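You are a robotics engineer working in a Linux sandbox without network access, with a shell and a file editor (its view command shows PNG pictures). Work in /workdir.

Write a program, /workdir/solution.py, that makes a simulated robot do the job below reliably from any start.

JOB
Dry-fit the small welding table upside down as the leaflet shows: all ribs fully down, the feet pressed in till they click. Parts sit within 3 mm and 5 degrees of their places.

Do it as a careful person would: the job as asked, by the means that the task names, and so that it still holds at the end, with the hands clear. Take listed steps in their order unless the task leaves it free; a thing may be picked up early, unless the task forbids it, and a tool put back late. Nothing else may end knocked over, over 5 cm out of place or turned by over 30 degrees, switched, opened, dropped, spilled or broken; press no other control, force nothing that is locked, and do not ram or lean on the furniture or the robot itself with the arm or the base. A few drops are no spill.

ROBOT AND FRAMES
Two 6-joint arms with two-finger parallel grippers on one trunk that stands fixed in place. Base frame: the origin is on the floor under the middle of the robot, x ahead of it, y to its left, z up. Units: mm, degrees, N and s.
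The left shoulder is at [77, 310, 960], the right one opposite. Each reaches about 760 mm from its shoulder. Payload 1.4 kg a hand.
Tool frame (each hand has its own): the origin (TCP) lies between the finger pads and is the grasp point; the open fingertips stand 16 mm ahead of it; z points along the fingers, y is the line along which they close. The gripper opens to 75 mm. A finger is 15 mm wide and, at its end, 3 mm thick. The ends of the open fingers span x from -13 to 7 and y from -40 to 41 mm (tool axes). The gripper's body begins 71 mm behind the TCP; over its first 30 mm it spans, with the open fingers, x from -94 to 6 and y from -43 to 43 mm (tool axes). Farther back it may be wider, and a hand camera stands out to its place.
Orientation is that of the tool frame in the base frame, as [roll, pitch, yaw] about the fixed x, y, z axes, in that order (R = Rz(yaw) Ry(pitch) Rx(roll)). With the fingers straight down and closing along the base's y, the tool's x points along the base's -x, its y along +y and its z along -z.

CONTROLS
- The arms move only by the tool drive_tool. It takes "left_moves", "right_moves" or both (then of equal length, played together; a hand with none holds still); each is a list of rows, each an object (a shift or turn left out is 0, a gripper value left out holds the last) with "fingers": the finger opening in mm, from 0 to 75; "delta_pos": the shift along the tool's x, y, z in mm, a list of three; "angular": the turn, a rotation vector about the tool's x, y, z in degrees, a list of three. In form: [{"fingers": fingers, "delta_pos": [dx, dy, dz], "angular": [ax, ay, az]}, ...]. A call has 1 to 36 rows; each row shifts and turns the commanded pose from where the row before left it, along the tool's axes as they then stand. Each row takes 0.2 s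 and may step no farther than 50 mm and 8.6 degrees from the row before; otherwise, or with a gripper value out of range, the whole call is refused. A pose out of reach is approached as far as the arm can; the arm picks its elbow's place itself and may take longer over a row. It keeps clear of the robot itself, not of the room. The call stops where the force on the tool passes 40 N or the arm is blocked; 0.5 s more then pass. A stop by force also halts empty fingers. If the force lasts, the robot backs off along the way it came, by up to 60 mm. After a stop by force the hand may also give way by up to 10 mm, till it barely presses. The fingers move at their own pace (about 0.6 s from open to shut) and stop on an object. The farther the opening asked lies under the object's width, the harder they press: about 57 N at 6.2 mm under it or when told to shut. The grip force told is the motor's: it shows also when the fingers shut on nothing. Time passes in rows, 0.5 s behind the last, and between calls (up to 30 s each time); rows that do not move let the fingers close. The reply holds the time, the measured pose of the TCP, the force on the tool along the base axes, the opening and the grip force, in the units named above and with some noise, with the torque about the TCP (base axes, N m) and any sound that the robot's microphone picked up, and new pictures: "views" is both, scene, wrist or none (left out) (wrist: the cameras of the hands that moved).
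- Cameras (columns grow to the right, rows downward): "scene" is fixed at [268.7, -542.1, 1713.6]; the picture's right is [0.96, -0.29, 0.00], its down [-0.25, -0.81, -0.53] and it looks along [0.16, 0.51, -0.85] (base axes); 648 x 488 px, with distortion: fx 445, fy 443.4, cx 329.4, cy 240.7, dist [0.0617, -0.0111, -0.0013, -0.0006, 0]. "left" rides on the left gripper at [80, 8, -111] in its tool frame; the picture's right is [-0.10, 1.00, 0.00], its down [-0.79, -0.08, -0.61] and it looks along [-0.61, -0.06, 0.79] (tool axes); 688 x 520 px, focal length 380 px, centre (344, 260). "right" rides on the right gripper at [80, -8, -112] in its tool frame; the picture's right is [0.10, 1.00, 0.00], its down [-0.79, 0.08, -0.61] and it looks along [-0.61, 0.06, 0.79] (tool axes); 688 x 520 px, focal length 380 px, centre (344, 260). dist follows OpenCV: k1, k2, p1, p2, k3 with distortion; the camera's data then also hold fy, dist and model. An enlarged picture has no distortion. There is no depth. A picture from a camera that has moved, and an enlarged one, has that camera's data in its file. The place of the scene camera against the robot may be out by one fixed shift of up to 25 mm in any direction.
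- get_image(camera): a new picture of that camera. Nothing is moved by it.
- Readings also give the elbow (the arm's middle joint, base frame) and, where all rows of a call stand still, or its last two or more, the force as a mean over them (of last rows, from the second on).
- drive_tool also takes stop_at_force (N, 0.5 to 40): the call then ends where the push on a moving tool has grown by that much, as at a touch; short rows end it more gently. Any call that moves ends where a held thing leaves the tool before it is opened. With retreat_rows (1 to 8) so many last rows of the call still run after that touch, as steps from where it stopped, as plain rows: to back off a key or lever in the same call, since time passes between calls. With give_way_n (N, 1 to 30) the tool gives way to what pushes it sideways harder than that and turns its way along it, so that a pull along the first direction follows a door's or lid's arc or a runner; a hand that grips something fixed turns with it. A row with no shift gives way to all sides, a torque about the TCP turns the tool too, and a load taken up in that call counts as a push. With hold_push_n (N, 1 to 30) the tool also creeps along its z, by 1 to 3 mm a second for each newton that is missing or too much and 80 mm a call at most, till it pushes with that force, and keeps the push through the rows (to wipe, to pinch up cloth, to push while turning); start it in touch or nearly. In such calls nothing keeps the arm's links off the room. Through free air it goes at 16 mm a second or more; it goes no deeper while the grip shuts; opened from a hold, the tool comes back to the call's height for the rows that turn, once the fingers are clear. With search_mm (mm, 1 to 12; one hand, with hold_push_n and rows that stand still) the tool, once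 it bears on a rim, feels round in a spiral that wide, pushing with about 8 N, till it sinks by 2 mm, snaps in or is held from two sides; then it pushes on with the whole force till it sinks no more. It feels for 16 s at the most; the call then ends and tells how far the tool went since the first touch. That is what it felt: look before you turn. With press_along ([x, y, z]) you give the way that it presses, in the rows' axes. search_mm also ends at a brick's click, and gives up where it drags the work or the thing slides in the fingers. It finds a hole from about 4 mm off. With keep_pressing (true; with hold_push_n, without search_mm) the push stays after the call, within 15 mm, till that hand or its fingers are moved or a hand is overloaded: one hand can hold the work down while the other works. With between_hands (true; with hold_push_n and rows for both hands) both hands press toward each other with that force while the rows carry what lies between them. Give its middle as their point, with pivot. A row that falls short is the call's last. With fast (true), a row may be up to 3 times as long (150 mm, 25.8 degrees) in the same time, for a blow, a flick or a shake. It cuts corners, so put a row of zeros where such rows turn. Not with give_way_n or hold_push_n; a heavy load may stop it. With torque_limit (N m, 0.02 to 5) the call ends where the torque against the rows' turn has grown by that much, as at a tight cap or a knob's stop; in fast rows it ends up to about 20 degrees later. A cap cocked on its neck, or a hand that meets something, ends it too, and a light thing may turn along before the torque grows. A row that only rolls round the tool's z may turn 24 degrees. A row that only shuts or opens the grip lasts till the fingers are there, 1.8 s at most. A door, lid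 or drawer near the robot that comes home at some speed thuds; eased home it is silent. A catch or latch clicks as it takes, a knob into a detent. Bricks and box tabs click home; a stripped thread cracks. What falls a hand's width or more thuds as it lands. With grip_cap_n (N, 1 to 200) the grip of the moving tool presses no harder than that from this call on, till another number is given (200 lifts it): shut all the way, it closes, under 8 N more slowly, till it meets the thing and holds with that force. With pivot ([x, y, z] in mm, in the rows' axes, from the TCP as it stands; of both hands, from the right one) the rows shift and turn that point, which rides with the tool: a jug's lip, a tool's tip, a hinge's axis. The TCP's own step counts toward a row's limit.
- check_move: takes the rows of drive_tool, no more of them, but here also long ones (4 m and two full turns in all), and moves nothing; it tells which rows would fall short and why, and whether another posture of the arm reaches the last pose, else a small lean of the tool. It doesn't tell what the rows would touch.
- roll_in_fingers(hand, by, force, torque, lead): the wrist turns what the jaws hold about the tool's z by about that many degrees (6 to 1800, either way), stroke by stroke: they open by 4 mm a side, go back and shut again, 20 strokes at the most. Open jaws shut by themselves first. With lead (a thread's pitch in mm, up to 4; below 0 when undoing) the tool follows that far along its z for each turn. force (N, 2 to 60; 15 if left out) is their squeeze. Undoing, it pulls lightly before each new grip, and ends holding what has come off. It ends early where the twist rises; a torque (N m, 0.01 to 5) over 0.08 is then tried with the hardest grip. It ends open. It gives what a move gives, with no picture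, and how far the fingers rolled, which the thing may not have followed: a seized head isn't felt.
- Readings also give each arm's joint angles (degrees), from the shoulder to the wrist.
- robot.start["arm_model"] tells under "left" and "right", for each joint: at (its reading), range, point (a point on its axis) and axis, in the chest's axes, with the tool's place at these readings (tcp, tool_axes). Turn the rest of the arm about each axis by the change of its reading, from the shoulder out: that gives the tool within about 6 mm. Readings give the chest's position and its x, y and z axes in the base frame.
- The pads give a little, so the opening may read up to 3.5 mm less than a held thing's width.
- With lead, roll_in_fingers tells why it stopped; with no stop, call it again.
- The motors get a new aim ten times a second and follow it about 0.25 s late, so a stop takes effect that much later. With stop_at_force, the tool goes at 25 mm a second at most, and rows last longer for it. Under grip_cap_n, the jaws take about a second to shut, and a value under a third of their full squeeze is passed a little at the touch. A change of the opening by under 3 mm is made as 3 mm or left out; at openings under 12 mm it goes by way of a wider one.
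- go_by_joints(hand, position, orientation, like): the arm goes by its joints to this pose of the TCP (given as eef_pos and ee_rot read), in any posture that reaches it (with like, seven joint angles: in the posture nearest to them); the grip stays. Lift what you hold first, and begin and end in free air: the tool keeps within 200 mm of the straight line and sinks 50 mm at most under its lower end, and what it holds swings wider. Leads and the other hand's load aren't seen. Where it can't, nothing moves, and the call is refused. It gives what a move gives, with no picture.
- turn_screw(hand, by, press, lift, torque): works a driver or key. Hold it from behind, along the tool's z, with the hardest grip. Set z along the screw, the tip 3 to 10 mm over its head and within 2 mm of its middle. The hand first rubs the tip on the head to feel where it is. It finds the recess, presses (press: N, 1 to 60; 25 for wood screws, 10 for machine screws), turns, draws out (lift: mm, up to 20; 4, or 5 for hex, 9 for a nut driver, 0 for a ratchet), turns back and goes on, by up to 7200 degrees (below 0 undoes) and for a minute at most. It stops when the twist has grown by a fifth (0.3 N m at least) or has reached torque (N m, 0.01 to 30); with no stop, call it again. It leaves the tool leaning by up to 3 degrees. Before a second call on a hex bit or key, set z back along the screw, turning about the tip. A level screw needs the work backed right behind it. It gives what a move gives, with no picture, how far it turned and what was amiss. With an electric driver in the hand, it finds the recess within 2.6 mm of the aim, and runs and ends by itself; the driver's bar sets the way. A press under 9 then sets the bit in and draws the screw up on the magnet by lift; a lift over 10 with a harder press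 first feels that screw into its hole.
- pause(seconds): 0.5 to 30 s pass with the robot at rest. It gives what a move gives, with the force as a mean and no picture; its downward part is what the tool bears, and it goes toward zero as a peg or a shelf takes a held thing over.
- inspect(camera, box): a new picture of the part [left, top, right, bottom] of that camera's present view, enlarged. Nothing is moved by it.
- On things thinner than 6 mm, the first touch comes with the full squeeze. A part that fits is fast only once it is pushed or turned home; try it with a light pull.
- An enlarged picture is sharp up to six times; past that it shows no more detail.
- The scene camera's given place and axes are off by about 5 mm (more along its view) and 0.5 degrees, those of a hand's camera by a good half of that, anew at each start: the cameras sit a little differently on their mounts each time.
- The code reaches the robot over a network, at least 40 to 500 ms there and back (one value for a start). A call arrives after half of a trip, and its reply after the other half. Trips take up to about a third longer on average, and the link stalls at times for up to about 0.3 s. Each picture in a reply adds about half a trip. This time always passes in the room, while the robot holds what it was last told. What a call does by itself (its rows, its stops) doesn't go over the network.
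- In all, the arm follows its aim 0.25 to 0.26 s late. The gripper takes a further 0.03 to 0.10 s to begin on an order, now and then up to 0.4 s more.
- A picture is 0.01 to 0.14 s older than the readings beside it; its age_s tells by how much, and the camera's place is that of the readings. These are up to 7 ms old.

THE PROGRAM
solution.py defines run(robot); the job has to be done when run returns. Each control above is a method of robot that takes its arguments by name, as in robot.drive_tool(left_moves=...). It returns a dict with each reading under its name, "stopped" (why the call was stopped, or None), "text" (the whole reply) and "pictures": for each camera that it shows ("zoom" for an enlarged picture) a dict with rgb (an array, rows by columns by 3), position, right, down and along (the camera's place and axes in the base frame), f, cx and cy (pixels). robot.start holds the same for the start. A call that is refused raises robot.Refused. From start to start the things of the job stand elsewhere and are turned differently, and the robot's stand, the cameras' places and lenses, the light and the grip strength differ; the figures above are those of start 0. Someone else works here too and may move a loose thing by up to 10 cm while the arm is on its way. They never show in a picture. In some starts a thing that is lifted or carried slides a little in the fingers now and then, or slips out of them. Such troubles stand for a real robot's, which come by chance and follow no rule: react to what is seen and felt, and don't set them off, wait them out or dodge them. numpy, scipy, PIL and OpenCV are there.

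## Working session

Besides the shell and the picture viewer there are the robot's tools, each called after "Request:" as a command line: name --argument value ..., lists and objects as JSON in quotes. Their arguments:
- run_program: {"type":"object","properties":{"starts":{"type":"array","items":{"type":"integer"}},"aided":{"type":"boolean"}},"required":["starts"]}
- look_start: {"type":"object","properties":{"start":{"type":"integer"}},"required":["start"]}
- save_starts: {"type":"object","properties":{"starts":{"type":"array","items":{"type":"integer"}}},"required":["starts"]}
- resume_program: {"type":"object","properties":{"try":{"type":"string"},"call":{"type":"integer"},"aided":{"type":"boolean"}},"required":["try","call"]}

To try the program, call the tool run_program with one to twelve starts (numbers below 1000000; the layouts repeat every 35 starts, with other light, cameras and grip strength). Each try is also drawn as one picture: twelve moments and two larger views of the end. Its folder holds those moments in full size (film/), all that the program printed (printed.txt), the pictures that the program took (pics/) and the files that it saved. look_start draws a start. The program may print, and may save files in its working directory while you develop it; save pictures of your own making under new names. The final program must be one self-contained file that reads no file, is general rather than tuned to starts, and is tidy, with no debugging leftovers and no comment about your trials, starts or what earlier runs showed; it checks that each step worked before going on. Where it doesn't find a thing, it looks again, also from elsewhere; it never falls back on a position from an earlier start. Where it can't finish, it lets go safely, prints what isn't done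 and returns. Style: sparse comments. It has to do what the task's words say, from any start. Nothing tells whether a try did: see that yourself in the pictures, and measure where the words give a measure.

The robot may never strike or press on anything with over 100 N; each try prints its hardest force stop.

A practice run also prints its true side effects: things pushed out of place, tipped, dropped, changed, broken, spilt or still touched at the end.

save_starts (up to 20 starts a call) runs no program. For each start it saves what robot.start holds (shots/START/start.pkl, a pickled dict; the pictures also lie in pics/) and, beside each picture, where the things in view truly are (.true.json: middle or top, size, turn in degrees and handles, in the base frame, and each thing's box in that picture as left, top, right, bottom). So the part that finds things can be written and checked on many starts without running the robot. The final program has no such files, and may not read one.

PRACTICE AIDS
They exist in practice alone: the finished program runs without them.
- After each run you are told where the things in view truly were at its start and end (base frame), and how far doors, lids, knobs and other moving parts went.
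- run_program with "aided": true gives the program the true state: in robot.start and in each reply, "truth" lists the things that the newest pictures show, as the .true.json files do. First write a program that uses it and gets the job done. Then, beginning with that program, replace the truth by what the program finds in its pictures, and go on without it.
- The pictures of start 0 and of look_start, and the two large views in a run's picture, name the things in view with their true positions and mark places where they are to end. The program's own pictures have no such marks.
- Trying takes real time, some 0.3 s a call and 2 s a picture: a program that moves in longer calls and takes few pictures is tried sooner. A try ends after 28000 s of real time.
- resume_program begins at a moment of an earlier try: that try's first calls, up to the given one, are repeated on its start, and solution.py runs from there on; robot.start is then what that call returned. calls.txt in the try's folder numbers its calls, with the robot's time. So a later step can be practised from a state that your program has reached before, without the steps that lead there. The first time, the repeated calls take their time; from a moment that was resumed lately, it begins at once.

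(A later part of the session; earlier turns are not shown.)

Request:
run_program --starts '[89,90,91,92,93,94,95,96,97,98,111,146]' --aided true

```text
start 89: the program ran to its end; ended at 2455 s after 788 calls; force stops 0; side effects: none; picture: runs/042_start89/film.png
truly, at the start (base frame, mm): slotted table plate middle [478.0, -110.0, 743.0], turned 176.0 degrees; long tabbed rib middle [421.0, 297.0, 773.0], turned 8.0 degrees; long tabbed rib middle [426.0, 262.0, 773.0], turned 8.0 degrees; long tabbed rib middle [431.0, 226.0, 773.0], turned 8.0 degrees; long tabbed rib middle [436.0, 190.0, 773.0], turned 8.0 degrees; short cross rib middle [499.0, -256.0, 770.0], turned -2.0 degrees; short cross rib middle [498.0, -292.0, 770.0], turned -2.0 degrees; short cross rib middle [497.0, -328.0, 770.0], turned -2.0 degrees; short cross rib middle [496.0, -364.0, 770.0], turned -2.0 degrees; short cross rib middle [495.0, -400.0, 770.0], turned -2.0 degrees; short cross rib middle [494.0, -436.0, 770.0], turned -2.0 degrees; square tube leg middle [474.0, 364.0, 800.0], turned 120.0 degrees; square tube leg middle [560.0, 387.0, 800.0], turned 53.0 degrees; square tube leg middle [624.0, 104.0, 800.0], turned 1.0 degrees; square tube leg middle [483.0, 97.0, 800.0], turned -106.0 degrees; push-in foot middle [283.0, -59.0, 752.0], turned -175.0 degrees
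truly, at the end (base frame, mm): slotted table plate middle [379.0, -48.0, 743.0], turned 176.0 degrees; long tabbed rib middle [384.0, 37.0, 765.0], turned -4.0 degrees; long tabbed rib middle [381.0, 1.0, 765.0], turned -4.0 degrees; long tabbed rib middle [375.0, -97.0, 765.0], turned -4.0 degrees; long tabbed rib middle [373.0, -133.0, 765.0], turned -4.0 degrees; short cross rib middle [346.0, -46.0, 768.0], turned 86.0 degrees; short cross rib middle [411.0, -50.0, 768.0], turned 86.0 degrees; short cross rib middle [513.0, -57.0, 768.0], turned 86.0 degrees; short cross rib middle [477.0, -54.0, 768.0], turned 86.0 degrees; short cross rib middle [279.0, -41.0, 768.0], turned 86.0 degrees; short cross rib middle [243.0, -39.0, 768.0], turned 86.0 degrees; square tube leg middle [279.0, -260.0, 800.0], turned 61.0 degrees; square tube leg middle [491.0, -123.0, 806.0], turned -3.0 degrees; square tube leg middle [265.0, 26.0, 806.0], turned -95.0 degrees; square tube leg middle [499.0, 11.0, 806.0], turned -94.0 degrees; push-in foot middle [342.0, -257.0, 752.0], turned 59.0 degrees
                  ~~^~~
ZeroDivisionError: division by zero

start 90: the program ran to its end; ended at 2734 s after 773 calls; force stops 0; side effects: none; picture: runs/042_start90/film.png
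truly, at the start (base frame, mm): slotted table plate middle [472.0, -63.0, 743.0], turned 93.0 degrees; long tabbed rib middle [480.0, 244.0, 773.0], turned -1.0 degrees; long tabbed rib middle [479.0, 208.0, 773.0], turned -1.0 degrees; long tabbed rib middle [478.0, 172.0, 773.0], turned -1.0 degrees; long tabbed rib middle [478.0, 136.0, 773.0], turned -1.0 degrees; short cross rib middle [499.0, -311.0, 770.0], turned 0.0 degrees; short cross rib middle [499.0, -347.0, 770.0], turned 0.0 degrees; short cross rib middle [499.0, -383.0, 770.0], turned 0.0 degrees; short cross rib middle [498.0, -419.0, 770.0], turned 0.0 degrees; short cross rib middle [498.0, -455.0, 770.0], turned 0.0 degrees; short cross rib middle [498.0, -491.0, 770.0], turned 0.0 degrees; square tube leg middle [559.0, 306.0, 800.0], turned -58.0 degrees; square tube leg middle [630.0, 340.0, 800.0], turned -74.0 degrees; square tube leg middle [296.0, 216.0, 800.0], turned 68.0 degrees; square tube leg middle [533.0, 424.0, 800.0], turned -15.0 degrees; push-in foot middle [378.0, -272.0, 752.0], turned -125.0 degrees
truly, at the end (base frame, mm): slotted table plate middle [369.0, -62.0, 743.0], turned 93.0 degrees; long tabbed rib middle [418.0, -59.0, 765.0], turned -87.0 degrees; long tabbed rib middle [454.0, -58.0, 765.0], turned -87.0 degrees; long tabbed rib middle [320.0, -64.0, 765.0], turned -87.0 degrees; long tabbed rib middle [284.0, -66.0, 765.0], turned -87.0 degrees; short cross rib middle [370.0, -95.0, 768.0], turned 3.0 degrees; short cross rib middle [367.0, -29.0, 768.0], turned 3.0 degrees; short cross rib middle [375.0, -197.0, 768.0], turned 3.0 degrees; short cross rib middle [373.0, -161.0, 768.0], turned 3.0 degrees; short cross rib middle [364.0, 37.0, 768.0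], turned 3.0 degrees; short cross rib middle [363.0, 73.0, 768.0], turned 3.0 degrees; square tube leg middle [441.0, -176.0, 806.0], turned -177.0 degrees; square tube leg middle [630.0, 340.0, 800.0], turned -74.0 degrees; square tube leg middle [284.0, 243.0, 800.0], turned 119.0 degrees; square tube leg middle [273.0, -266.0, 800.0], turned -31.0 degrees; push-in foot middle [378.0, -272.0, 752.0], turned -125.0 degrees
Not fitted: 3 x leg, 4 x foot (parts were lost)

start 91: the program ran to its end; ended at 3023 s after 840 calls; force stops 0; side effects: none; picture: runs/042_start91/film.png
truly, at the start (base frame, mm): slotted table plate middle [464.0, -67.0, 743.0], turned 3.0 degrees; long tabbed rib middle [432.0, 210.0, 773.0], turned -13.0 degrees; long tabbed rib middle [423.0, 175.0, 773.0], turned -13.0 degrees; long tabbed rib middle [415.0, 140.0, 773.0], turned -13.0 degrees; long tabbed rib middle [407.0, 105.0, 773.0], turned -13.0 degrees; short cross rib middle [529.0, -290.0, 770.0], turned 7.0 degrees; short cross rib middle [534.0, -326.0, 770.0], turned 7.0 degrees; short cross rib middle [538.0, -361.0, 770.0], turned 7.0 degrees; short cross rib middle [543.0, -397.0, 770.0], turned 7.0 degrees; short cross rib middle [547.0, -433.0, 770.0], turned 7.0 degrees; short cross rib middle [552.0, -469.0, 770.0], turned 7.0 degrees; square tube leg middle [469.0, 286.0, 800.0], turned 20.0 degrees; square tube leg middle [537.0, 443.0, 800.0], turned 3.0 degrees; square tube leg middle [593.0, 414.0, 800.0], turned -54.0 degrees; square tube leg middle [291.0, 363.0, 800.0], turned -45.0 degrees; push-in foot middle [527.0, -213.0, 752.0], turned -8.0 degrees
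truly, at the end (base frame, mm): slotted table plate middle [383.0, -38.0, 743.0], turned -12.0 degrees; long tabbed rib middle [400.0, 45.0, 765.0], turned -12.0 degrees; long tabbed rib middle [393.0, 10.0, 765.0], turned -12.0 degrees; long tabbed rib middle [372.0, -86.0, 765.0], turned -12.0 degrees; long tabbed rib middle [365.0, -121.0, 765.0], turned -12.0 degrees; short cross rib middle [415.0, -44.0, 768.0], turned 78.0 degrees; short cross rib middle [350.0, -31.0, 768.0], turned 78.0 degrees; short cross rib middle [515.0, -66.0, 768.0], turned 78.0 degrees; short cross rib middle [480.0, -58.0, 768.0], turned 78.0 degrees; short cross rib middle [286.0, -17.0, 768.0], turned 78.0 degrees; short cross rib middle [251.0, -10.0, 768.0], turned 78.0 degrees; square tube leg middle [285.0, -259.0, 800.0], turned 61.0 degrees; square tube leg middle [511.0, 3.0, 806.0], turned -13.0 degrees; square tube leg middle [484.0, -128.0, 806.0], turned -102.0 degrees; square tube leg middle [286.0, -352.0, 800.0], turned 31.0 degrees; push-in foot middle [527.0, -213.0, 752.0], turned -8.0 degrees
Not fitted: 2 x leg, 4 x foot (a part was not found)

start 92: the program ran to its end; ended at 2510 s after 825 calls; force stops 0; side effects: none; picture: runs/042_start92/film.png
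truly, at the start (base frame, mm): slotted table plate middle [457.0, -70.0, 743.0], turned -159.0 degrees; long tabbed rib middle [454.0, 265.0, 773.0], turned -2.0 degrees; long tabbed rib middle [453.0, 229.0, 773.0], turned -2.0 degrees; long tabbed rib middle [452.0, 193.0, 773.0], turned -2.0 degrees; long tabbed rib middle [451.0, 157.0, 773.0], turned -2.0 degrees; short cross rib middle [571.0, -277.0, 770.0], turned 3.0 degrees; short cross rib middle [573.0, -313.0, 770.0], turned 3.0 degrees; short cross rib middle [574.0, -349.0, 770.0], turned 3.0 degrees; short cross rib middle [576.0, -385.0, 770.0], turned 3.0 degrees; short cross rib middle [578.0, -421.0, 770.0], turned 3.0 degrees; short cross rib middle [580.0, -457.0, 770.0], turned 3.0 degrees; square tube leg middle [452.0, 323.0, 800.0], turned -110.0 degrees; square tube leg middle [347.0, 388.0, 800.0], turned 98.0 degrees; square tube leg middle [265.0, 204.0, 800.0], turned 122.0 degrees; square tube leg middle [653.0, 271.0, 800.0], turned 132.0 degrees; push-in foot middle [323.0, -375.0, 752.0], turned 121.0 degrees
truly, at the end (base frame, mm): slotted table plate middle [379.0, -41.0, 743.0], turned -173.0 degrees; long tabbed rib middle [368.0, 44.0, 765.0], turned 7.0 degrees; long tabbed rib middle [384.0, -90.0, 765.0], turned 7.0 degrees; long tabbed rib middle [372.0, 8.0, 765.0], turned 7.0 degrees; long tabbed rib middle [388.0, -125.0, 765.0], turned 7.0 degrees; short cross rib middle [411.0, -37.0, 768.0], turned 97.0 degrees; short cross rib middle [346.0, -44.0, 768.0], turned 97.0 degrees; short cross rib middle [512.0, -25.0, 768.0], turned 97.0 degrees; short cross rib middle [477.0, -29.0, 768.0], turned 97.0 degrees; short cross rib middle [280.0, -52.0, 768.0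], turned 97.0 degrees; short cross rib middle [244.0, -57.0, 768.0], turned 97.0 degrees; square tube leg middle [486.0, 40.0, 806.0], turned -83.0 degrees; square tube leg middle [284.0, -254.0, 800.0], turned 153.0 degrees; square tube leg middle [502.0, -94.0, 806.0], turned 97.0 degrees; square tube leg middle [270.0, -122.0, 806.0], turned 97.0 degrees; push-in foot middle [323.0, -375.0, 752.0], turned 121.0 degrees
                  ~~^~~
ZeroDivisionError: division by zero

start 93: the program ran to its end; ended at 2805 s after 824 calls; force stops 0; side effects: none; picture: runs/042_start93/film.png
truly, at the start (base frame, mm): slotted table plate middle [465.0, -52.0, 743.0], turned 179.0 degrees; long tabbed rib middle [376.0, 247.0, 773.0], turned 5.0 degrees; long tabbed rib middle [379.0, 211.0, 773.0], turned 5.0 degrees; long tabbed rib middle [382.0, 175.0, 773.0], turned 5.0 degrees; long tabbed rib middle [385.0, 139.0, 773.0], turned 5.0 degrees; short cross rib middle [504.0, -234.0, 770.0], turned 28.0 degrees; short cross rib middle [521.0, -265.0, 770.0], turned 28.0 degrees; short cross rib middle [538.0, -297.0, 770.0], turned 28.0 degrees; short cross rib middle [555.0, -329.0, 770.0], turned 28.0 degrees; short cross rib middle [572.0, -360.0, 770.0], turned 28.0 degrees; short cross rib middle [590.0, -392.0, 770.0], turned 28.0 degrees; square tube leg middle [506.0, 347.0, 800.0], turned 113.0 degrees; square tube leg middle [567.0, 333.0, 800.0], turned -61.0 degrees; square tube leg middle [616.0, 181.0, 800.0], turned -60.0 degrees; square tube leg middle [337.0, 494.0, 800.0], turned -54.0 degrees; push-in foot middle [419.0, -520.0, 752.0], turned -115.0 degrees
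truly, at the end (base frame, mm): slotted table plate middle [364.0, -22.0, 743.0], turned 179.0 degrees; long tabbed rib middle [365.0, 63.0, 765.0], turned -1.0 degrees; long tabbed rib middle [364.0, 27.0, 765.0], turned -1.0 degrees; long tabbed rib middle [363.0, -71.0, 765.0], turned -1.0 degrees; long tabbed rib middle [362.0, -107.0, 765.0], turned -1.0 degrees; short cross rib middle [396.0, -22.0, 768.0], turned 89.0 degrees; short cross rib middle [330.0, -22.0, 768.0], turned 89.0 degrees; short cross rib middle [498.0, -24.0, 768.0], turned 89.0 degrees; short cross rib middle [462.0, -23.0, 768.0], turned 89.0 degrees; short cross rib middle [264.0, -21.0, 768.0], turned 89.0 degrees; short cross rib middle [228.0, -21.0, 768.0], turned 89.0 degrees; square tube leg middle [299.0, -290.0, 800.0], turned -179.0 degrees; square tube leg middle [479.0, -90.0, 806.0], turned -91.0 degrees; square tube leg middle [247.0, 46.0, 806.0], turned -90.0 degrees; square tube leg middle [481.0, 44.0, 806.0], turned -91.0 degrees; push-in foot middle [419.0, -520.0, 752.0], turned -115.0 degrees
                  ~~^~~
ZeroDivisionError: division by zero

start 94: the program ran to its end; ended at 2878 s after 785 calls; force stops 0; side effects: none; picture: runs/042_start94/film.png
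truly, at the start (base frame, mm): slotted table plate middle [450.0, -74.0, 743.0], turned -91.0 degrees; long tabbed rib middle [476.0, 227.0, 773.0], turned 2.0 degrees; long tabbed rib middle [477.0, 191.0, 773.0], turned 2.0 degrees; long tabbed rib middle [478.0, 155.0, 773.0], turned 2.0 degrees; long tabbed rib middle [480.0, 119.0, 773.0], turned 2.0 degrees; short cross rib middle [515.0, -299.0, 770.0], turned 21.0 degrees; short cross rib middle [528.0, -333.0, 770.0], turned 21.0 degrees; short cross rib middle [541.0, -366.0, 770.0], turned 21.0 degrees; short cross rib middle [554.0, -400.0, 770.0], turned 21.0 degrees; short cross rib middle [567.0, -433.0, 770.0], turned 21.0 degrees; short cross rib middle [579.0, -467.0, 770.0], turned 21.0 degrees; square tube leg middle [295.0, 372.0, 800.0], turned 132.0 degrees; square tube leg middle [495.0, 290.0, 800.0], turned 73.0 degrees; square tube leg middle [622.0, 355.0, 800.0], turned -107.0 degrees; square tube leg middle [659.0, 240.0, 800.0], turned -111.0 degrees; push-in foot middle [372.0, -374.0, 752.0], turned -126.0 degrees
truly, at the end (base frame, mm): slotted table plate middle [446.0, -74.0, 743.0], turned -91.0 degrees; long tabbed rib middle [361.0, -73.0, 765.0], turned -91.0 degrees; long tabbed rib middle [397.0, -74.0, 765.0], turned -91.0 degrees; long tabbed rib middle [495.0, -75.0, 765.0], turned -91.0 degrees; long tabbed rib middle [531.0, -76.0, 765.0], turned 89.0 degrees; short cross rib middle [446.0, -41.0, 768.0], turned -1.0 degrees; short cross rib middle [445.0, -107.0, 768.0], turned -1.0 degrees; short cross rib middle [448.0, 61.0, 768.0], turned -1.0 degrees; short cross rib middle [447.0, 25.0, 768.0], turned -1.0 degrees; short cross rib middle [444.0, -174.0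, 768.0], turned -1.0 degrees; short cross rib middle [443.0, -210.0, 768.0], turned -1.0 degrees; square tube leg middle [269.0, -258.0, 800.0], turned -30.0 degrees; square tube leg middle [271.0, -321.0, 800.0], turned -180.0 degrees; square tube leg middle [515.0, 41.0, 806.0], turned -92.0 degrees; square tube leg middle [659.0, 240.0, 800.0], turned -111.0 degrees; push-in foot middle [372.0, -374.0, 752.0], turned -126.0 degrees
Not fitted: 3 x leg, 4 x foot (the part or the plate is out of sight)

start 95: the program ran to its end; ended at 2626 s after 742 calls; force stops 0; side effects: none; picture: runs/042_start95/film.png
truly, at the start (base frame, mm): slotted table plate middle [396.0, 1.0, 743.0], turned -10.0 degrees; long tabbed rib middle [437.0, 278.0, 773.0], turned -6.0 degrees; long tabbed rib middle [434.0, 242.0, 773.0], turned -6.0 degrees; long tabbed rib middle [430.0, 207.0, 773.0], turned -6.0 degrees; long tabbed rib middle [426.0, 171.0, 773.0], turned -6.0 degrees; short cross rib middle [488.0, -256.0, 770.0], turned -6.0 degrees; short cross rib middle [484.0, -292.0, 770.0], turned -6.0 degrees; short cross rib middle [481.0, -328.0, 770.0], turned -6.0 degrees; short cross rib middle [477.0, -364.0, 770.0], turned -6.0 degrees; short cross rib middle [474.0, -400.0, 770.0], turned -6.0 degrees; short cross rib middle [470.0, -436.0, 770.0], turned -6.0 degrees; square tube leg middle [336.0, 386.0, 800.0], turned 89.0 degrees; square tube leg middle [252.0, 397.0, 800.0], turned 62.0 degrees; square tube leg middle [436.0, 402.0, 800.0], turned -97.0 degrees; square tube leg middle [230.0, 310.0, 800.0], turned 15.0 degrees; push-in foot middle [284.0, -533.0, 752.0], turned -20.0 degrees
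truly, at the end (base frame, mm): slotted table plate middle [396.0, 1.0, 743.0], turned -10.0 degrees; long tabbed rib middle [410.0, 85.0, 765.0], turned -10.0 degrees; long tabbed rib middle [404.0, 50.0, 765.0], turned -10.0 degrees; long tabbed rib middle [387.0, -47.0, 765.0], turned -10.0 degrees; long tabbed rib middle [381.0, -82.0, 765.0], turned -10.0 degrees; short cross rib middle [529.0, -21.0, 768.0], turned 80.0 degrees; short cross rib middle [493.0, -15.0, 768.0], turned 80.0 degrees; short cross rib middle [428.0, -4.0, 768.0], turned 80.0 degrees; short cross rib middle [363.0, 8.0, 768.0], turned 80.0 degrees; short cross rib middle [298.0, 19.0, 768.0], turned 80.0 degrees; short cross rib middle [262.0, 25.0, 768.0], turned 80.0 degrees; square tube leg middle [233.0, -170.0, 800.0], turned 89.0 degrees; square tube leg middle [499.0, -85.0, 806.0], turned 79.0 degrees; square tube leg middle [522.0, 48.0, 806.0], turned -101.0 degrees; square tube leg middle [291.0, 88.0, 806.0], turned 80.0 degrees; push-in foot middle [284.0, -533.0, 752.0], turned -20.0 degrees
                  ~~^~~
ZeroDivisionError: division by zero

start 96: the program ran to its end; ended at 2411 s after 748 calls; force stops 0; side effects: none; picture: runs/042_start96/film.png
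truly, at the start (base frame, mm): slotted table plate middle [414.0, -66.0, 743.0], turned -86.0 degrees; long tabbed rib middle [410.0, 243.0, 773.0], turned 0.0 degrees; long tabbed rib middle [410.0, 207.0, 773.0], turned 0.0 degrees; long tabbed rib middle [410.0, 171.0, 773.0], turned 0.0 degrees; long tabbed rib middle [410.0, 135.0, 773.0], turned 0.0 degrees; short cross rib middle [474.0, -286.0, 770.0], turned 20.0 degrees; short cross rib middle [486.0, -320.0, 770.0], turned 20.0 degrees; short cross rib middle [499.0, -353.0, 770.0], turned 20.0 degrees; short cross rib middle [511.0, -387.0, 770.0], turned 20.0 degrees; short cross rib middle [523.0, -421.0, 770.0], turned 20.0 degrees; short cross rib middle [536.0, -455.0, 770.0], turned 20.0 degrees; square tube leg middle [212.0, 99.0, 800.0], turned -154.0 degrees; square tube leg middle [410.0, 301.0, 800.0], turned 10.0 degrees; square tube leg middle [569.0, 102.0, 800.0], turned 179.0 degrees; square tube leg middle [230.0, 336.0, 800.0], turned 121.0 degrees; push-in foot middle [232.0, -126.0, 752.0], turned 153.0 degrees
truly, at the end (base frame, mm): slotted table plate middle [408.0, -66.0, 743.0], turned -86.0 degrees; long tabbed rib middle [359.0, -69.0, 765.0], turned -86.0 degrees; long tabbed rib middle [323.0, -72.0, 765.0], turned -86.0 degrees; long tabbed rib middle [493.0, -59.0, 765.0], turned -86.0 degrees; long tabbed rib middle [457.0, -62.0, 765.0], turned -86.0 degrees; short cross rib middle [410.0, -99.0, 768.0], turned 4.0 degrees; short cross rib middle [405.0, -33.0, 768.0], turned 4.0 degrees; short cross rib middle [417.0, -200.0, 768.0], turned 4.0 degrees; short cross rib middle [415.0, -165.0, 768.0], turned 4.0 degrees; short cross rib middle [401.0, 33.0,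 768.0], turned 4.0 degrees; short cross rib middle [398.0, 69.0, 768.0], turned 4.0 degrees; square tube leg middle [483.0, -177.0, 806.0], turned -176.0 degrees; square tube leg middle [248.0, -228.0, 800.0], turned 60.0 degrees; square tube leg middle [349.0, -187.0, 806.0], turned 94.0 degrees; square tube leg middle [466.0, 56.0, 806.0], turned -176.0 degrees; push-in foot middle [232.0, -126.0, 752.0], turned 153.0 degrees
                  ~~^~~
ZeroDivisionError: division by zero

start 97: the program ran to its end; ended at 2815 s after 774 calls; force stops 0; side effects: none; picture: runs/042_start97/film.png
truly, at the start (base frame, mm): slotted table plate middle [462.0, -38.0, 743.0], turned -89.0 degrees; long tabbed rib middle [411.0, 269.0, 773.0], turned 10.0 degrees; long tabbed rib middle [417.0, 233.0, 773.0], turned 10.0 degrees; long tabbed rib middle [424.0, 198.0, 773.0], turned 10.0 degrees; long tabbed rib middle [430.0, 162.0, 773.0], turned 10.0 degrees; short cross rib middle [508.0, -262.0, 770.0], turned 25.0 degrees; short cross rib middle [523.0, -295.0, 770.0], turned 25.0 degrees; short cross rib middle [539.0, -328.0, 770.0], turned 25.0 degrees; short cross rib middle [554.0, -360.0, 770.0], turned 25.0 degrees; short cross rib middle [570.0, -393.0, 770.0], turned 25.0 degrees; short cross rib middle [585.0, -425.0, 770.0], turned 25.0 degrees; square tube leg middle [362.0, 336.0, 800.0], turned -28.0 degrees; square tube leg middle [371.0, 417.0, 800.0], turned -63.0 degrees; square tube leg middle [654.0, 325.0, 800.0], turned -36.0 degrees; square tube leg middle [558.0, 415.0, 800.0], turned 136.0 degrees; push-in foot middle [328.0, -303.0, 752.0], turned -98.0 degrees
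truly, at the end (base frame, mm): slotted table plate middle [458.0, -39.0, 743.0], turned -89.0 degrees; long tabbed rib middle [409.0, -40.0, 765.0], turned -89.0 degrees; long tabbed rib middle [373.0, -41.0, 765.0], turned -89.0 degrees; long tabbed rib middle [507.0, -38.0, 765.0], turned -89.0 degrees; long tabbed rib middle [543.0, -37.0, 765.0], turned 91.0 degrees; short cross rib middle [457.0, -6.0, 768.0], turned 1.0 degrees; short cross rib middle [458.0, -72.0, 768.0], turned 1.0 degrees; short cross rib middle [455.0, 96.0, 768.0], turned 1.0 degrees; short cross rib middle [456.0, 60.0, 768.0], turned 1.0 degrees; short cross rib middle [460.0, -138.0, 768.0], turned 1.0 degrees; short cross rib middle [461.0, -174.0, 768.0], turned 1.0 degrees; square tube leg middle [285.0, -253.0, 800.0], turned -28.0 degrees; square tube leg middle [528.0, -155.0, 806.0], turned 92.0 degrees; square tube leg middle [388.0, 77.0, 806.0], turned -88.0 degrees; square tube leg middle [522.0, 80.0, 806.0], turned 91.0 degrees; push-in foot middle [328.0, -303.0, 752.0], turned -98.0 degrees
                  ~~^~~
ZeroDivisionError: division by zero

start 98: the program ran to its end; ended at 3132 s after 1218 calls; force stops 0; side effects: none; picture: runs/042_start98/film.png
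truly, at the start (base frame, mm): slotted table plate middle [543.0, 16.0, 743.0], turned -91.0 degrees; long tabbed rib middle [507.0, 327.0, 773.0], turned 7.0 degrees; long tabbed rib middle [512.0, 291.0, 773.0], turned 7.0 degrees; long tabbed rib middle [516.0, 255.0, 773.0], turned 7.0 degrees; long tabbed rib middle [520.0, 220.0, 773.0], turned 7.0 degrees; short cross rib middle [526.0, -187.0, 770.0], turned 0.0 degrees; short cross rib middle [526.0, -223.0, 770.0], turned 0.0 degrees; short cross rib middle [526.0, -259.0, 770.0], turned 0.0 degrees; short cross rib middle [526.0, -295.0, 770.0], turned 0.0 degrees; short cross rib middle [526.0, -331.0, 770.0], turned 0.0 degrees; short cross rib middle [526.0, -367.0, 770.0], turned 0.0 degrees; square tube leg middle [336.0, 125.0, 800.0], turned 92.0 degrees; square tube leg middle [509.0, 387.0, 800.0], turned 162.0 degrees; square tube leg middle [645.0, 459.0, 800.0], turned 167.0 degrees; square tube leg middle [489.0, 462.0, 800.0], turned -66.0 degrees; push-in foot middle [412.0, -406.0, 752.0], turned 130.0 degrees
truly, at the end (base frame, mm): slotted table plate middle [502.0, 18.0, 743.0], turned -75.0 degrees; long tabbed rib middle [550.0, 31.0, 765.0], turned -75.0 degrees; long tabbed rib middle [585.0, 40.0, 765.0], turned -75.0 degrees; long tabbed rib middle [455.0, 6.0, 765.0], turned -75.0 degrees; long tabbed rib middle [420.0, -4.0, 765.0], turned -75.0 degrees; short cross rib middle [536.0, -112.0, 768.0], turned 15.0 degrees; short cross rib middle [494.0, 50.0, 768.0], turned 15.0 degrees; short cross rib middle [419.0, -218.0, 762.0], turned 90.0 degrees; short cross rib middle [527.0, -78.0, 768.0], turned 15.0 degrees; short cross rib middle [478.0, 114.0, 768.0], turned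 15.0 degrees; short cross rib middle [511.0, -14.0, 768.0], turned 15.0 degrees; square tube leg middle [336.0, 125.0, 800.0], turned 92.0 degrees; square tube leg middle [343.0, -291.0, 800.0], turned 91.0 degrees; square tube leg middle [645.0, 459.0, 800.0], turned 167.0 degrees; square tube leg middle [489.0, 462.0, 800.0], turned -66.0 degrees; push-in foot middle [412.0, -406.0, 752.0], turned 130.0 degrees
                  ~~^~~
ZeroDivisionError: division by zero

start 111: the program ran to its end; ended at 5527 s after 1661 calls; force stops 0; side effects: st long2 on the floor; st long3 is still touched; picture: runs/042_start111/film.png
truly, at the start (base frame, mm): slotted table plate middle [567.0, 2.0, 743.0], turned -94.0 degrees; long tabbed rib middle [547.0, 316.0, 773.0], turned -2.0 degrees; long tabbed rib middle [546.0, 281.0, 773.0], turned -2.0 degrees; long tabbed rib middle [545.0, 245.0, 773.0], turned -2.0 degrees; long tabbed rib middle [544.0, 209.0, 773.0], turned -2.0 degrees; short cross rib middle [551.0, -197.0, 770.0], turned 3.0 degrees; short cross rib middle [553.0, -233.0, 770.0], turned 3.0 degrees; short cross rib middle [555.0, -269.0, 770.0], turned 3.0 degrees; short cross rib middle [557.0, -305.0, 770.0], turned 3.0 degrees; short cross rib middle [558.0, -341.0, 770.0], turned 3.0 degrees; short cross rib middle [560.0, -377.0, 770.0], turned 3.0 degrees; square tube leg middle [399.0, 98.0, 800.0], turned -36.0 degrees; square tube leg middle [533.0, 371.0, 800.0], turned -53.0 degrees; square tube leg middle [502.0, 558.0, 800.0], turned -23.0 degrees; square tube leg middle [790.0, 236.0, 800.0], turned -150.0 degrees; push-in foot middle [510.0, -487.0, 752.0], turned -57.0 degrees
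truly, at the end (base frame, mm): slotted table plate middle [447.0, -4.0, 743.0], turned -80.0 degrees; long tabbed rib middle [531.0, 11.0, 765.0], turned -80.0 degrees; long tabbed rib middle [496.0, 5.0, 765.0], turned -80.0 degrees; long tabbed rib middle [264.0, 212.0, 2.0], turned -63.0 degrees; long tabbed rib middle [401.0, -6.0, 790.0], turned -80.0 degrees; short cross rib middle [557.0, -197.0, 770.0], turned 3.0 degrees; short cross rib middle [553.0, -233.0, 770.0], turned 3.0 degrees; short cross rib middle [555.0, -269.0, 770.0], turned 3.0 degrees; short cross rib middle [557.0, -305.0, 770.0], turned 3.0 degrees; short cross rib middle [559.0, -341.0, 770.0], turned 2.0 degrees; short cross rib middle [561.0, -377.0, 770.0], turned 3.0 degrees; square tube leg middle [417.0, 107.0, 761.0], turned 65.0 degrees; square tube leg middle [502.0, 558.0, 800.0], turned -23.0 degrees; square tube leg middle [790.0, 236.0, 800.0], turned -150.0 degrees; push-in foot middle [510.0, -487.0, 752.0], turned -57.0 degrees; push-in foot middle [427.0, -467.0, 752.0], turned 74.0 degrees
                  ~~^~~
ZeroDivisionError: division by zero

start 146: the program ran to its end; ended at 2742 s after 748 calls; force stops 0; side effects: none; picture: runs/042_start146/film.png
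truly, at the start (base frame, mm): slotted table plate middle [567.0, 2.0, 743.0], turned -94.0 degrees; long tabbed rib middle [547.0, 316.0, 773.0], turned -2.0 degrees; long tabbed rib middle [546.0, 281.0, 773.0], turned -2.0 degrees; long tabbed rib middle [545.0, 245.0, 773.0], turned -2.0 degrees; long tabbed rib middle [544.0, 209.0, 773.0], turned -2.0 degrees; short cross rib middle [551.0, -197.0, 770.0], turned 3.0 degrees; short cross rib middle [553.0, -233.0, 770.0], turned 3.0 degrees; short cross rib middle [555.0, -269.0, 770.0], turned 3.0 degrees; short cross rib middle [557.0, -305.0, 770.0], turned 3.0 degrees; short cross rib middle [558.0, -341.0, 770.0], turned 3.0 degrees; short cross rib middle [560.0, -377.0, 770.0], turned 3.0 degrees; square tube leg middle [399.0, 98.0, 800.0], turned -36.0 degrees; square tube leg middle [533.0, 371.0, 800.0], turned -53.0 degrees; square tube leg middle [502.0, 558.0, 800.0], turned -23.0 degrees; square tube leg middle [790.0, 236.0, 800.0], turned -150.0 degrees; push-in foot middle [510.0, -487.0, 752.0], turned -57.0 degrees
truly, at the end (base frame, mm): slotted table plate middle [444.0, -3.0, 743.0], turned -79.0 degrees; long tabbed rib middle [492.0, 7.0, 765.0], turned -79.0 degrees; long tabbed rib middle [527.0, 14.0, 765.0], turned -79.0 degrees; long tabbed rib middle [396.0, -13.0, 765.0], turned -79.0 degrees; long tabbed rib middle [361.0, -20.0, 765.0], turned -79.0 degrees; short cross rib middle [437.0, 29.0, 768.0], turned 11.0 degrees; short cross rib middle [450.0, -35.0, 768.0], turned 11.0 degrees; short cross rib middle [418.0, 129.0, 768.0], turned 11.0 degrees; short cross rib middle [470.0, -136.0, 768.0], turned 11.0 degrees; short cross rib middle [463.0, -100.0, 768.0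], turned 11.0 degrees; short cross rib middle [425.0, 94.0, 768.0], turned 11.0 degrees; square tube leg middle [487.0, 125.0, 806.0], turned -169.0 degrees; square tube leg middle [381.0, -287.0, 800.0], turned -28.0 degrees; square tube leg middle [533.0, -105.0, 806.0], turned -169.0 degrees; square tube leg middle [703.0, 317.0, 755.0], turned -121.0 degrees; push-in foot middle [510.0, -487.0, 752.0], turned -57.0 degrees
                  ~~^~~
ZeroDivisionError: division by zero
```

```bash
cd /workdir; for s in 89 90 91 92 93 94 95 96 97 98 111 146; do W=700 ./R 42 $s; done
```

```text
== 89 ins 13
H 
79 F-flipped 0,0,0 L@pick S(196 0.93 0|272,-263,800|179) L@pick S(143 0.85 0|272,-263,800|179) L@pick S(162 0.91 0|272,-263,800|179) L@pick S(187 0.95 0|272,-263,800|179) L@pick S(205 0.94 0|272,-263,800|179) L@pick S(173 0.90 0|272,-263,800|0) L@pick S(177 0.93 0|272,-263,801|179) L@pick S(171 0.92 0|272,-263,801|179) L@pick S(173 0.92 0|272,-263,800|179) L@pick S(178 0.93 0|272,-263,800|179) L@pick S(180 0.95 0|272,-263,800|179) L@pick S(182 0.90 0|272,-263,799|179) 
615 F-leg 484,-126,859 L@insert S(61 0.88 0|486,-125,807|0) !692:a part or its place is out o !740:a part or its place is out o !788:a part or its place is out o 
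== 90 ins 11
H 
80 F-flipped 0,0,0 
393 F-leg 546,140,959 L@insert S(212 0.91 6|488,162,762|89) R8 H L@pick S(165 0.91 0|275,-259,799|0) L@pick S(160 0.91 0|275,-259,800|179) L@pick S(154 0.92 0|275,-259,800|179) L@pick S(167 0.92 0|275,-260,800|179) L@pick S(147 0.91 0|274,-260,801|179) L@pick S(171 0.93 0|275,-260,800|179) L@pick S(149 0.91 0|275,-259,800|179) L@pick S(141 0.85 0|275,-260,800|0) L@pick S(154 0.88 0|275,-260,799|0) L@pick S(153 0.89 0|275,-260,800|179) L@pick S(164 0.85 0|276,249,799|0) L@pick S(186 0.88 0|275,249,797|0) L@pick S(142 0.80 0|274,249,800|0) L@pick S(178 0.91 0|276,249,799|179) L@pick S(156 0.82 0|274,249,800|0) L@pick S(158 0.88 0|276,250,800|179) L@pick S(185 0.88 0|275,249,799|0) L@pick S(177
== 91 ins 12
H 
80 F-flipped 0,0,0 
375 F-leg 471,43,957 L@insert S(-12 0.57 0|245,-81,849|3) L@pick S(155 0.82 0|273,-259,800|0) L@pick S(167 0.90 0|273,-259,800|179) L@pick S(154 0.87 0|273,-259,800|179) L@pick S(177 0.92 0|273,-259,800|179) L@pick S(151 0.86 0|273,-259,799|179) L@pick S(144 0.84 0|273,-259,800|179) L@pick S(171 0.89 0|273,-259,800|179) L@pick S(137 0.85 0|273,-259,799|179) L@pick S(169 0.85 0|273,-259,798|0) L@pick S(177 0.87 0|273,-259,799|0) L@pick S(155 0.86 0|273,-259,800|179) L@pick S(155 0.88 0|273,-259,799|179) 
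634 F-leg 519,-14,953 L@insert S(157 0.91 0|565,80,799|0) S(0 0.00 0|244,-80,806|0) !694:a part was not found  S(219 0.90 0|410,139,763|90) R7 H L@pick S(105 0.77 0|273,-355,801|179) L@pick S(141 0.82 0|273,-355,800|0) L@pick S(161 0.85 0|273,-355,800|0) L@pick S(122 0.80 0|274,-355,800|0) L@pick 
== 92 ins 13
H 
79 F-flipped 0,0,0 L@pick S(183 0.89 0|272,-261,800|0) L@pick S(174 0.88 0|272,-261,800|179) L@pick S(171 0.90 0|272,-262,801|179) L@pick S(154 0.87 0|272,-261,800|179) L@pick S(133 0.80 0|272,-261,800|179) L@pick S(176 0.90 0|272,-261,801|179) L@pick S(201 0.95 0|272,-262,801|179) L@pick S(194 0.93 0|272,-261,800|179) L@pick S(206 0.93 0|272,-261,800|179) L@pick S(179 0.89 0|272,-261,799|179) L@pick S(161 0.85 0|272,-261,799|0) L@pick S(163 0.86 0|272,-261,799|179) !681:a part or its place is out o !729:a part or its place is out o !777:a part or its place is out o !825:a part or its place is out o 
== 93 ins 13
H 
80 F-flipped 0,0,0 L@pick S(134 0.81 0|304,-292,800|0) L@pick S(161 0.84 0|304,-292,799|0) L@pick S(154 0.83 0|304,-292,799|0) L@pick S(174 0.85 0|304,-292,800|0) L@pick S(170 0.84 0|305,-292,800|0) L@pick S(145 0.82 0|304,-292,800|0) L@pick S(144 0.81 0|305,-292,800|0) L@pick S(126 0.79 0|305,-292,799|0) L@pick S(170 0.87 0|304,-292,800|0) L@pick S(136 0.82 0|305,-292,799|179) L@pick S(104 0.74 0|305,-292,799|0) L@pick S(136 0.83 0|304,-292,800|179) 
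639 F-leg 439,98,949 L@insert S(-6 0.47 0|251,-90,812|0) S(237 0.88 0|592,54,755|90) R22 H !727:a part or its place is out o !776:a part or its place is out o !824:a part or its place is out o 
== 94 ins 11
H 
80 F-flipped 0,0,0 !320:the part or the plate is out 
418 F-leg 525,34,882 L@insert S(106 0.77 0|439,23,804|90) R8 H L@pick S(141 0.86 0|274,-260,800|0) L@pick S(129 0.83 0|274,-260,800|0) L@pick S(136 0.84 0|274,-260,801|0) L@pick S(103 0.79 0|274,-260,800|0) L@pick S(111 0.79 0|274,-260,800|0) L@pick S(142 0.85 0|274,-260,800|0) L@pick S(146 0.89 0|274,-260,801|179) L@pick S(127 0.83 0|274,-260,801|0) L@pick S(153 0.90 0|274,-260,800|179) L@pick S(116 0.81 0|274,-260,799|0) L@pick S(150 0.90 0|274,-260,800|179) L@pick S(106 0.82 0|274,-260,800|179) L@pick S(150 0.83 0|275,-323,800|179) L@pick S(171 0.88 0|275,-323,800|179) L@pick S(153 0.79 0|275,-324,799|0) L@pick S(147 0.82 0|275,-323,800|179) L@pick S(153 0.84 0|275,-323,800|179) L@pick 
== 95 ins 13
H 
79 F-flipped 0,0,0 
351 F-leg 425,413,892 L@insert S(84 0.72 0|424,413,804|0) L@pick S(146 0.86 0|239,-164,800|179) L@pick S(176 0.92 0|239,-164,800|179) L@pick S(153 0.87 0|239,-164,801|179) L@pick S(141 0.86 0|239,-164,801|179) L@pick S(179 0.92 0|239,-164,800|179) L@pick S(176 0.92 0|239,-164,800|179) L@pick S(181 0.91 0|239,-164,801|179) L@pick S(190 0.95 0|239,-164,800|179) L@pick S(159 0.88 0|239,-164,800|179) L@pick S(165 0.89 0|239,-164,800|179) L@pick S(187 0.94 0|239,-164,800|179) L@pick S(171 0.87 0|239,-164,799|0) !646:a part or its place is out o !694:a part or its place is out o !742:a part or its place is out o 
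== 96 ins 15
H 
80 F-flipped 0,0,0 !107:Jammeda part is not fully do L@pick S(138 0.86 0|242,-228,802|179) L@pick S(142 0.87 0|242,-227,800|179) L@pick S(164 0.93 0|242,-227,800|179) L@pick S(149 0.86 0|243,-228,800|0) L@pick S(155 0.90 0|242,-228,800|179) L@pick S(148 0.88 0|242,-227,800|179) L@pick S(147 0.88 0|242,-227,800|179) L@pick S(145 0.87 0|242,-228,800|179) L@pick S(149 0.88 0|242,-227,800|179) L@pick S(147 0.85 0|243,-228,799|0) L@pick S(134 0.85 0|242,-227,800|179) L@pick S(134 0.86 0|242,-227,800|179) 
624 F-leg 286,322,892 L@insert S(109 0.71 0|251,250,756|90) !700:a part or its place is out o !748:a part or its place is out o 
== 97 ins 13
H 
80 F-flipped 0,0,0 L@pick S(126 0.68 0|564,-443,771|1) 
400 F-leg 490,199,957 L@insert S(245 0.86 6|403,239,771|99) R7 H L@pick S(163 0.87 0|273,-261,800|0) L@pick S(182 0.93 0|272,-261,800|179) L@pick S(182 0.92 0|272,-261,800|0) L@pick S(176 0.92 0|271,-261,800|179) L@pick S(165 0.92 0|272,-261,800|0) L@pick S(152 0.87 0|272,-262,798|179) L@pick S(176 0.93 0|272,-261,800|179) L@pick S(190 0.95 0|272,-261,800|179) L@pick S(179 0.89 0|272,-261,799|0) L@pick S(149 0.84 0|272,-261,799|0) L@pick S(203 0.98 0|272,-261,800|179) L@pick S(177 0.92 0|272,-261,800|179) !726:a part or its place is out o !774:a part or its place is out o 
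== 98 ins 9
H 
78 F-flipped 0,0,0 L@pick S(313 0.85 0|518,-227,772|0) R7 R6 R6 R6 R6 R6 R6 R6 R6 R6 R6 R6 !546:a part or its place is out o !594:a part or its place is out o !642:a part or its place is out o !690:a part or its place is out o !738:a part or its place is out o !786:a part or its place is out o !834:a part or its place is out o !882:a part or its place is out o !930:a part or its place is out o !978:a part or its place is out o !1026:a part or its place is out o !1074:a part or its place is out o !1122:a part or its place is out o !1170:a part or its place is out o !1218:a part or its place is out o 
== 111 ins 58
H 
80 F-flipped 0,0,0 
87 F-leg 460,135,956 L@bring_plate S(13 0.95 0|790,214,800|179) !280:Jammeda part does not go in  !366:Jammeda part does not go in  H S(406 0.84 0|432,-102,749|90) R22 H !513:Jammeda part does not go in  !599:Jammeda part does not go in  !687:Jammeda part does not go in  !771:Jammeda part does not go in  H S(628 0.92 0|352,-490,743|90) S(102 0.81 0|432,-412,755|77) R22 H !932:Jammeda part does not go in  H L@pick S(29 0.77 0|693,654,782|0) !1057:Jammeda part does not go in  !1143:Jammeda part does not go in  !1234:Jammeda part does not go in  !1318:Jammeda part does not go in  H S(324 0.72 0|372,-447,765|0) S(40 0.71 0|406,-334,750|2) S(0 0.00 0|358,93,806|0) !1466:Jammeda part does not go i
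== 146 ins 12
H 
79 F-flipped 0,0,0 L@pick S(156 0.87 0|368,-295,800|0) L@pick S(145 0.85 0|368,-295,801|179) L@pick S(155 0.88 0|368,-295,800|179) L@pick S(170 0.90 0|368,-295,800|179) L@pick S(166 0.87 0|368,-295,800|0) L@pick S(159 0.87 0|368,-295,800|0) L@pick S(128 0.81 0|368,-295,800|0) L@pick S(144 0.85 0|368,-295,800|179) L@pick S(163 0.89 0|368,-295,800|179) L@pick S(183 0.93 0|368,-295,800|179) L@pick S(174 0.91 0|368,-295,800|179) L@pick S(164 0.88 0|368,-295,800|0) 
607 F-leg 513,484,878 L@insert S(191 0.82 0|508,529,802|0) 
660 F-leg 426,343,877 L@insert S(162 0.82 0|388,452,754|90) R7 H R69 
744 F-leg 807,268,940 L@stand_up !748:a part was not found  
```

```bash
cd /workdir; grep -E "spot leg|SEEK leg|ends|review leg|TROUBLE|HOP leg" runs/042_start89/log.txt | cut -c1-170 | head -50
```

```text
53 109 spot leg 0.92 64.45 0.92 [0.6 2.4 1.8 -0.3 0.3 -0.4] #23 0.00
380 950 HOP leg left True 6.72 [478.6 93.9 859.9] [494.0 7.5 866.0] [-2.5 -30.0] 30.00 [0.0 0.0 0.0]
383 963 spot leg 1.00 77.20 0.97 [-0.6 -1.0 0.2 0.5 -0.3 0.3] #124 0.30
409 1030 HOP leg right True 4.35 [273.4 -259.9 857.9] [485.1 -125.9 866.0] [-1.7 -20.0] 30.00 [0.0 0.0 0.0]
412 1043 spot leg 0.88 87.79 0.82 [-1.0 -1.7 -1.3 -0.3 0.2 -0.7] #133 -0.06
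412 1043 TROUBLE Lost leg pick
426 1086 SEEK leg 196.32 0.93 0 [272.8 -263.7 800.7] 179.76
426 1086 ends [0.0 0.0] [0.0 0.0 10.0]
426 1086 review leg 0.86 [0.0 -0.1 -0.0 0.0 0.0 0.0]
426 1086 HOP leg right True 4.34 [272.9 -263.5 860.6] [485.1 -125.9 866.0] [-1.7 -20.0] 30.00 [0.0 0.0 0.0]
428 1121 spot leg 0.85 87.06 0.81 [1.1 -0.2 -0.8 0.0 0.2 -0.6] #140 -0.10
428 1121 TROUBLE Lost leg pick
442 1167 SEEK leg 143.71 0.85 0 [272.3 -263.3 800.5] 179.89
442 1167 ends [0.0 0.0] [-0.0 0.0 10.0]
442 1167 review leg 0.80 [-0.0 0.1 0.2 -0.1 -0.1 -0.1]
442 1167 HOP leg right True 4.34 [272.4 -263.3 860.7] [485.1 -125.9 866.0] [-1.7 -20.0] 30.00 [0.0 0.0 0.0]
444 1202 spot leg 0.86 87.12 0.81 [1.6 -0.2 -1.0 -0.1 0.2 -1.9] #147 -0.10
444 1202 TROUBLE Lost leg pick
458 1247 SEEK leg 162.30 0.91 0 [272.3 -263.4 800.8] 179.92
458 1247 ends [0.0 0.0] [0.0 0.0 10.0]
458 1247 review leg 0.81 [-0.1 -0.3 -0.2 0.1 -0.1 0.3]
458 1247 HOP leg right True 4.34 [272.6 -263.2 860.5] [485.1 -125.9 866.0] [-1.7 -20.0] 30.00 [0.0 0.0 0.0]
460 1278 spot leg 0.84 87.20 0.80 [1.2 0.5 -1.4 -0.3 0.2 -1.3] #154 -0.10
460 1278 TROUBLE Lost leg pick
474 1323 SEEK leg 187.30 0.95 0 [272.6 -263.2 800.8] 179.89
474 1323 ends [0.0 0.0] [-0.0 0.0 10.0]
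474 1323 review leg 0.89 [0.0 0.0 -0.2 -0.0 0.0 0.0]
474 1323 HOP leg right True 4.35 [272.6 -263.1 860.7] [485.1 -125.9 866.0] [-1.7 -20.0] 30.00 [0.0 0.0 0.0]
476 1358 spot leg 0.84 87.22 0.78 [1.0 0.2 -1.4 0.0 0.3 -0.7] #161 -0.10
476 1358 TROUBLE Lost leg pick
490 1403 SEEK leg 205.10 0.94 0 [272.9 -263.5 800.4] 179.86
490 1403 ends [0.0 0.0] [-0.0 0.0 10.0]
490 1403 review leg 0.89 [-0.2 -0.1 -0.3 0.1 -0.1 0.2]
490 1403 HOP leg right True 4.35 [273.0 -263.5 860.1] [485.1 -125.9 866.0] [-1.7 -20.0] 30.00 [0.0 0.0 0.0]
492 1439 spot leg 0.84 87.21 0.79 [1.7 0.4 -0.9 -0.1 0.3 -0.4] #168 -0.10
492 1439 TROUBLE Lost leg pick
506 1484 SEEK leg 173.86 0.90 0 [272.9 -263.3 800.4] 0.30
506 1484 ends [0.0 0.0] [0.0 0.1 10.0]
506 1484 review leg 0.89 [-0.0 0.0 -0.0 -0.0 -0.0 -0.0]
506 1484 HOP leg right True 4.34 [273.0 -263.1 860.4] [485.1 -125.9 866.0] [-1.7 -20.0] 30.00 [0.0 0.0 0.0]
508 1521 spot leg 0.83 87.16 0.79 [0.8 -0.2 -1.0 -0.1 0.1 -1.8] #175 -0.10
508 1521 TROUBLE Lost leg pick
522 1566 SEEK leg 177.67 0.93 0 [272.7 -263.2 801.0] 179.78
522 1566 ends [0.0 0.0] [-0.0 0.0 10.0]
522 1566 review leg 0.87 [-0.0 -0.0 -0.1 -0.0 0.0 0.1]
522 1566 HOP leg right True 4.34 [272.5 -263.0 860.9] [485.1 -125.9 866.0] [-1.7 -20.0] 30.00 [0.0 0.0 0.0]
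524 1602 spot leg 0.84 87.07 0.81 [1.9 0.4 -0.8 0.1 0.3 -0.9] #182 -0.10
524 1602 TROUBLE Lost leg pick
538 1647 SEEK leg 171.46 0.92 0 [272.5 -263.5 801.4] 179.85
538 1647 ends [0.0 0.0] [0.0 0.0 10.0]
```

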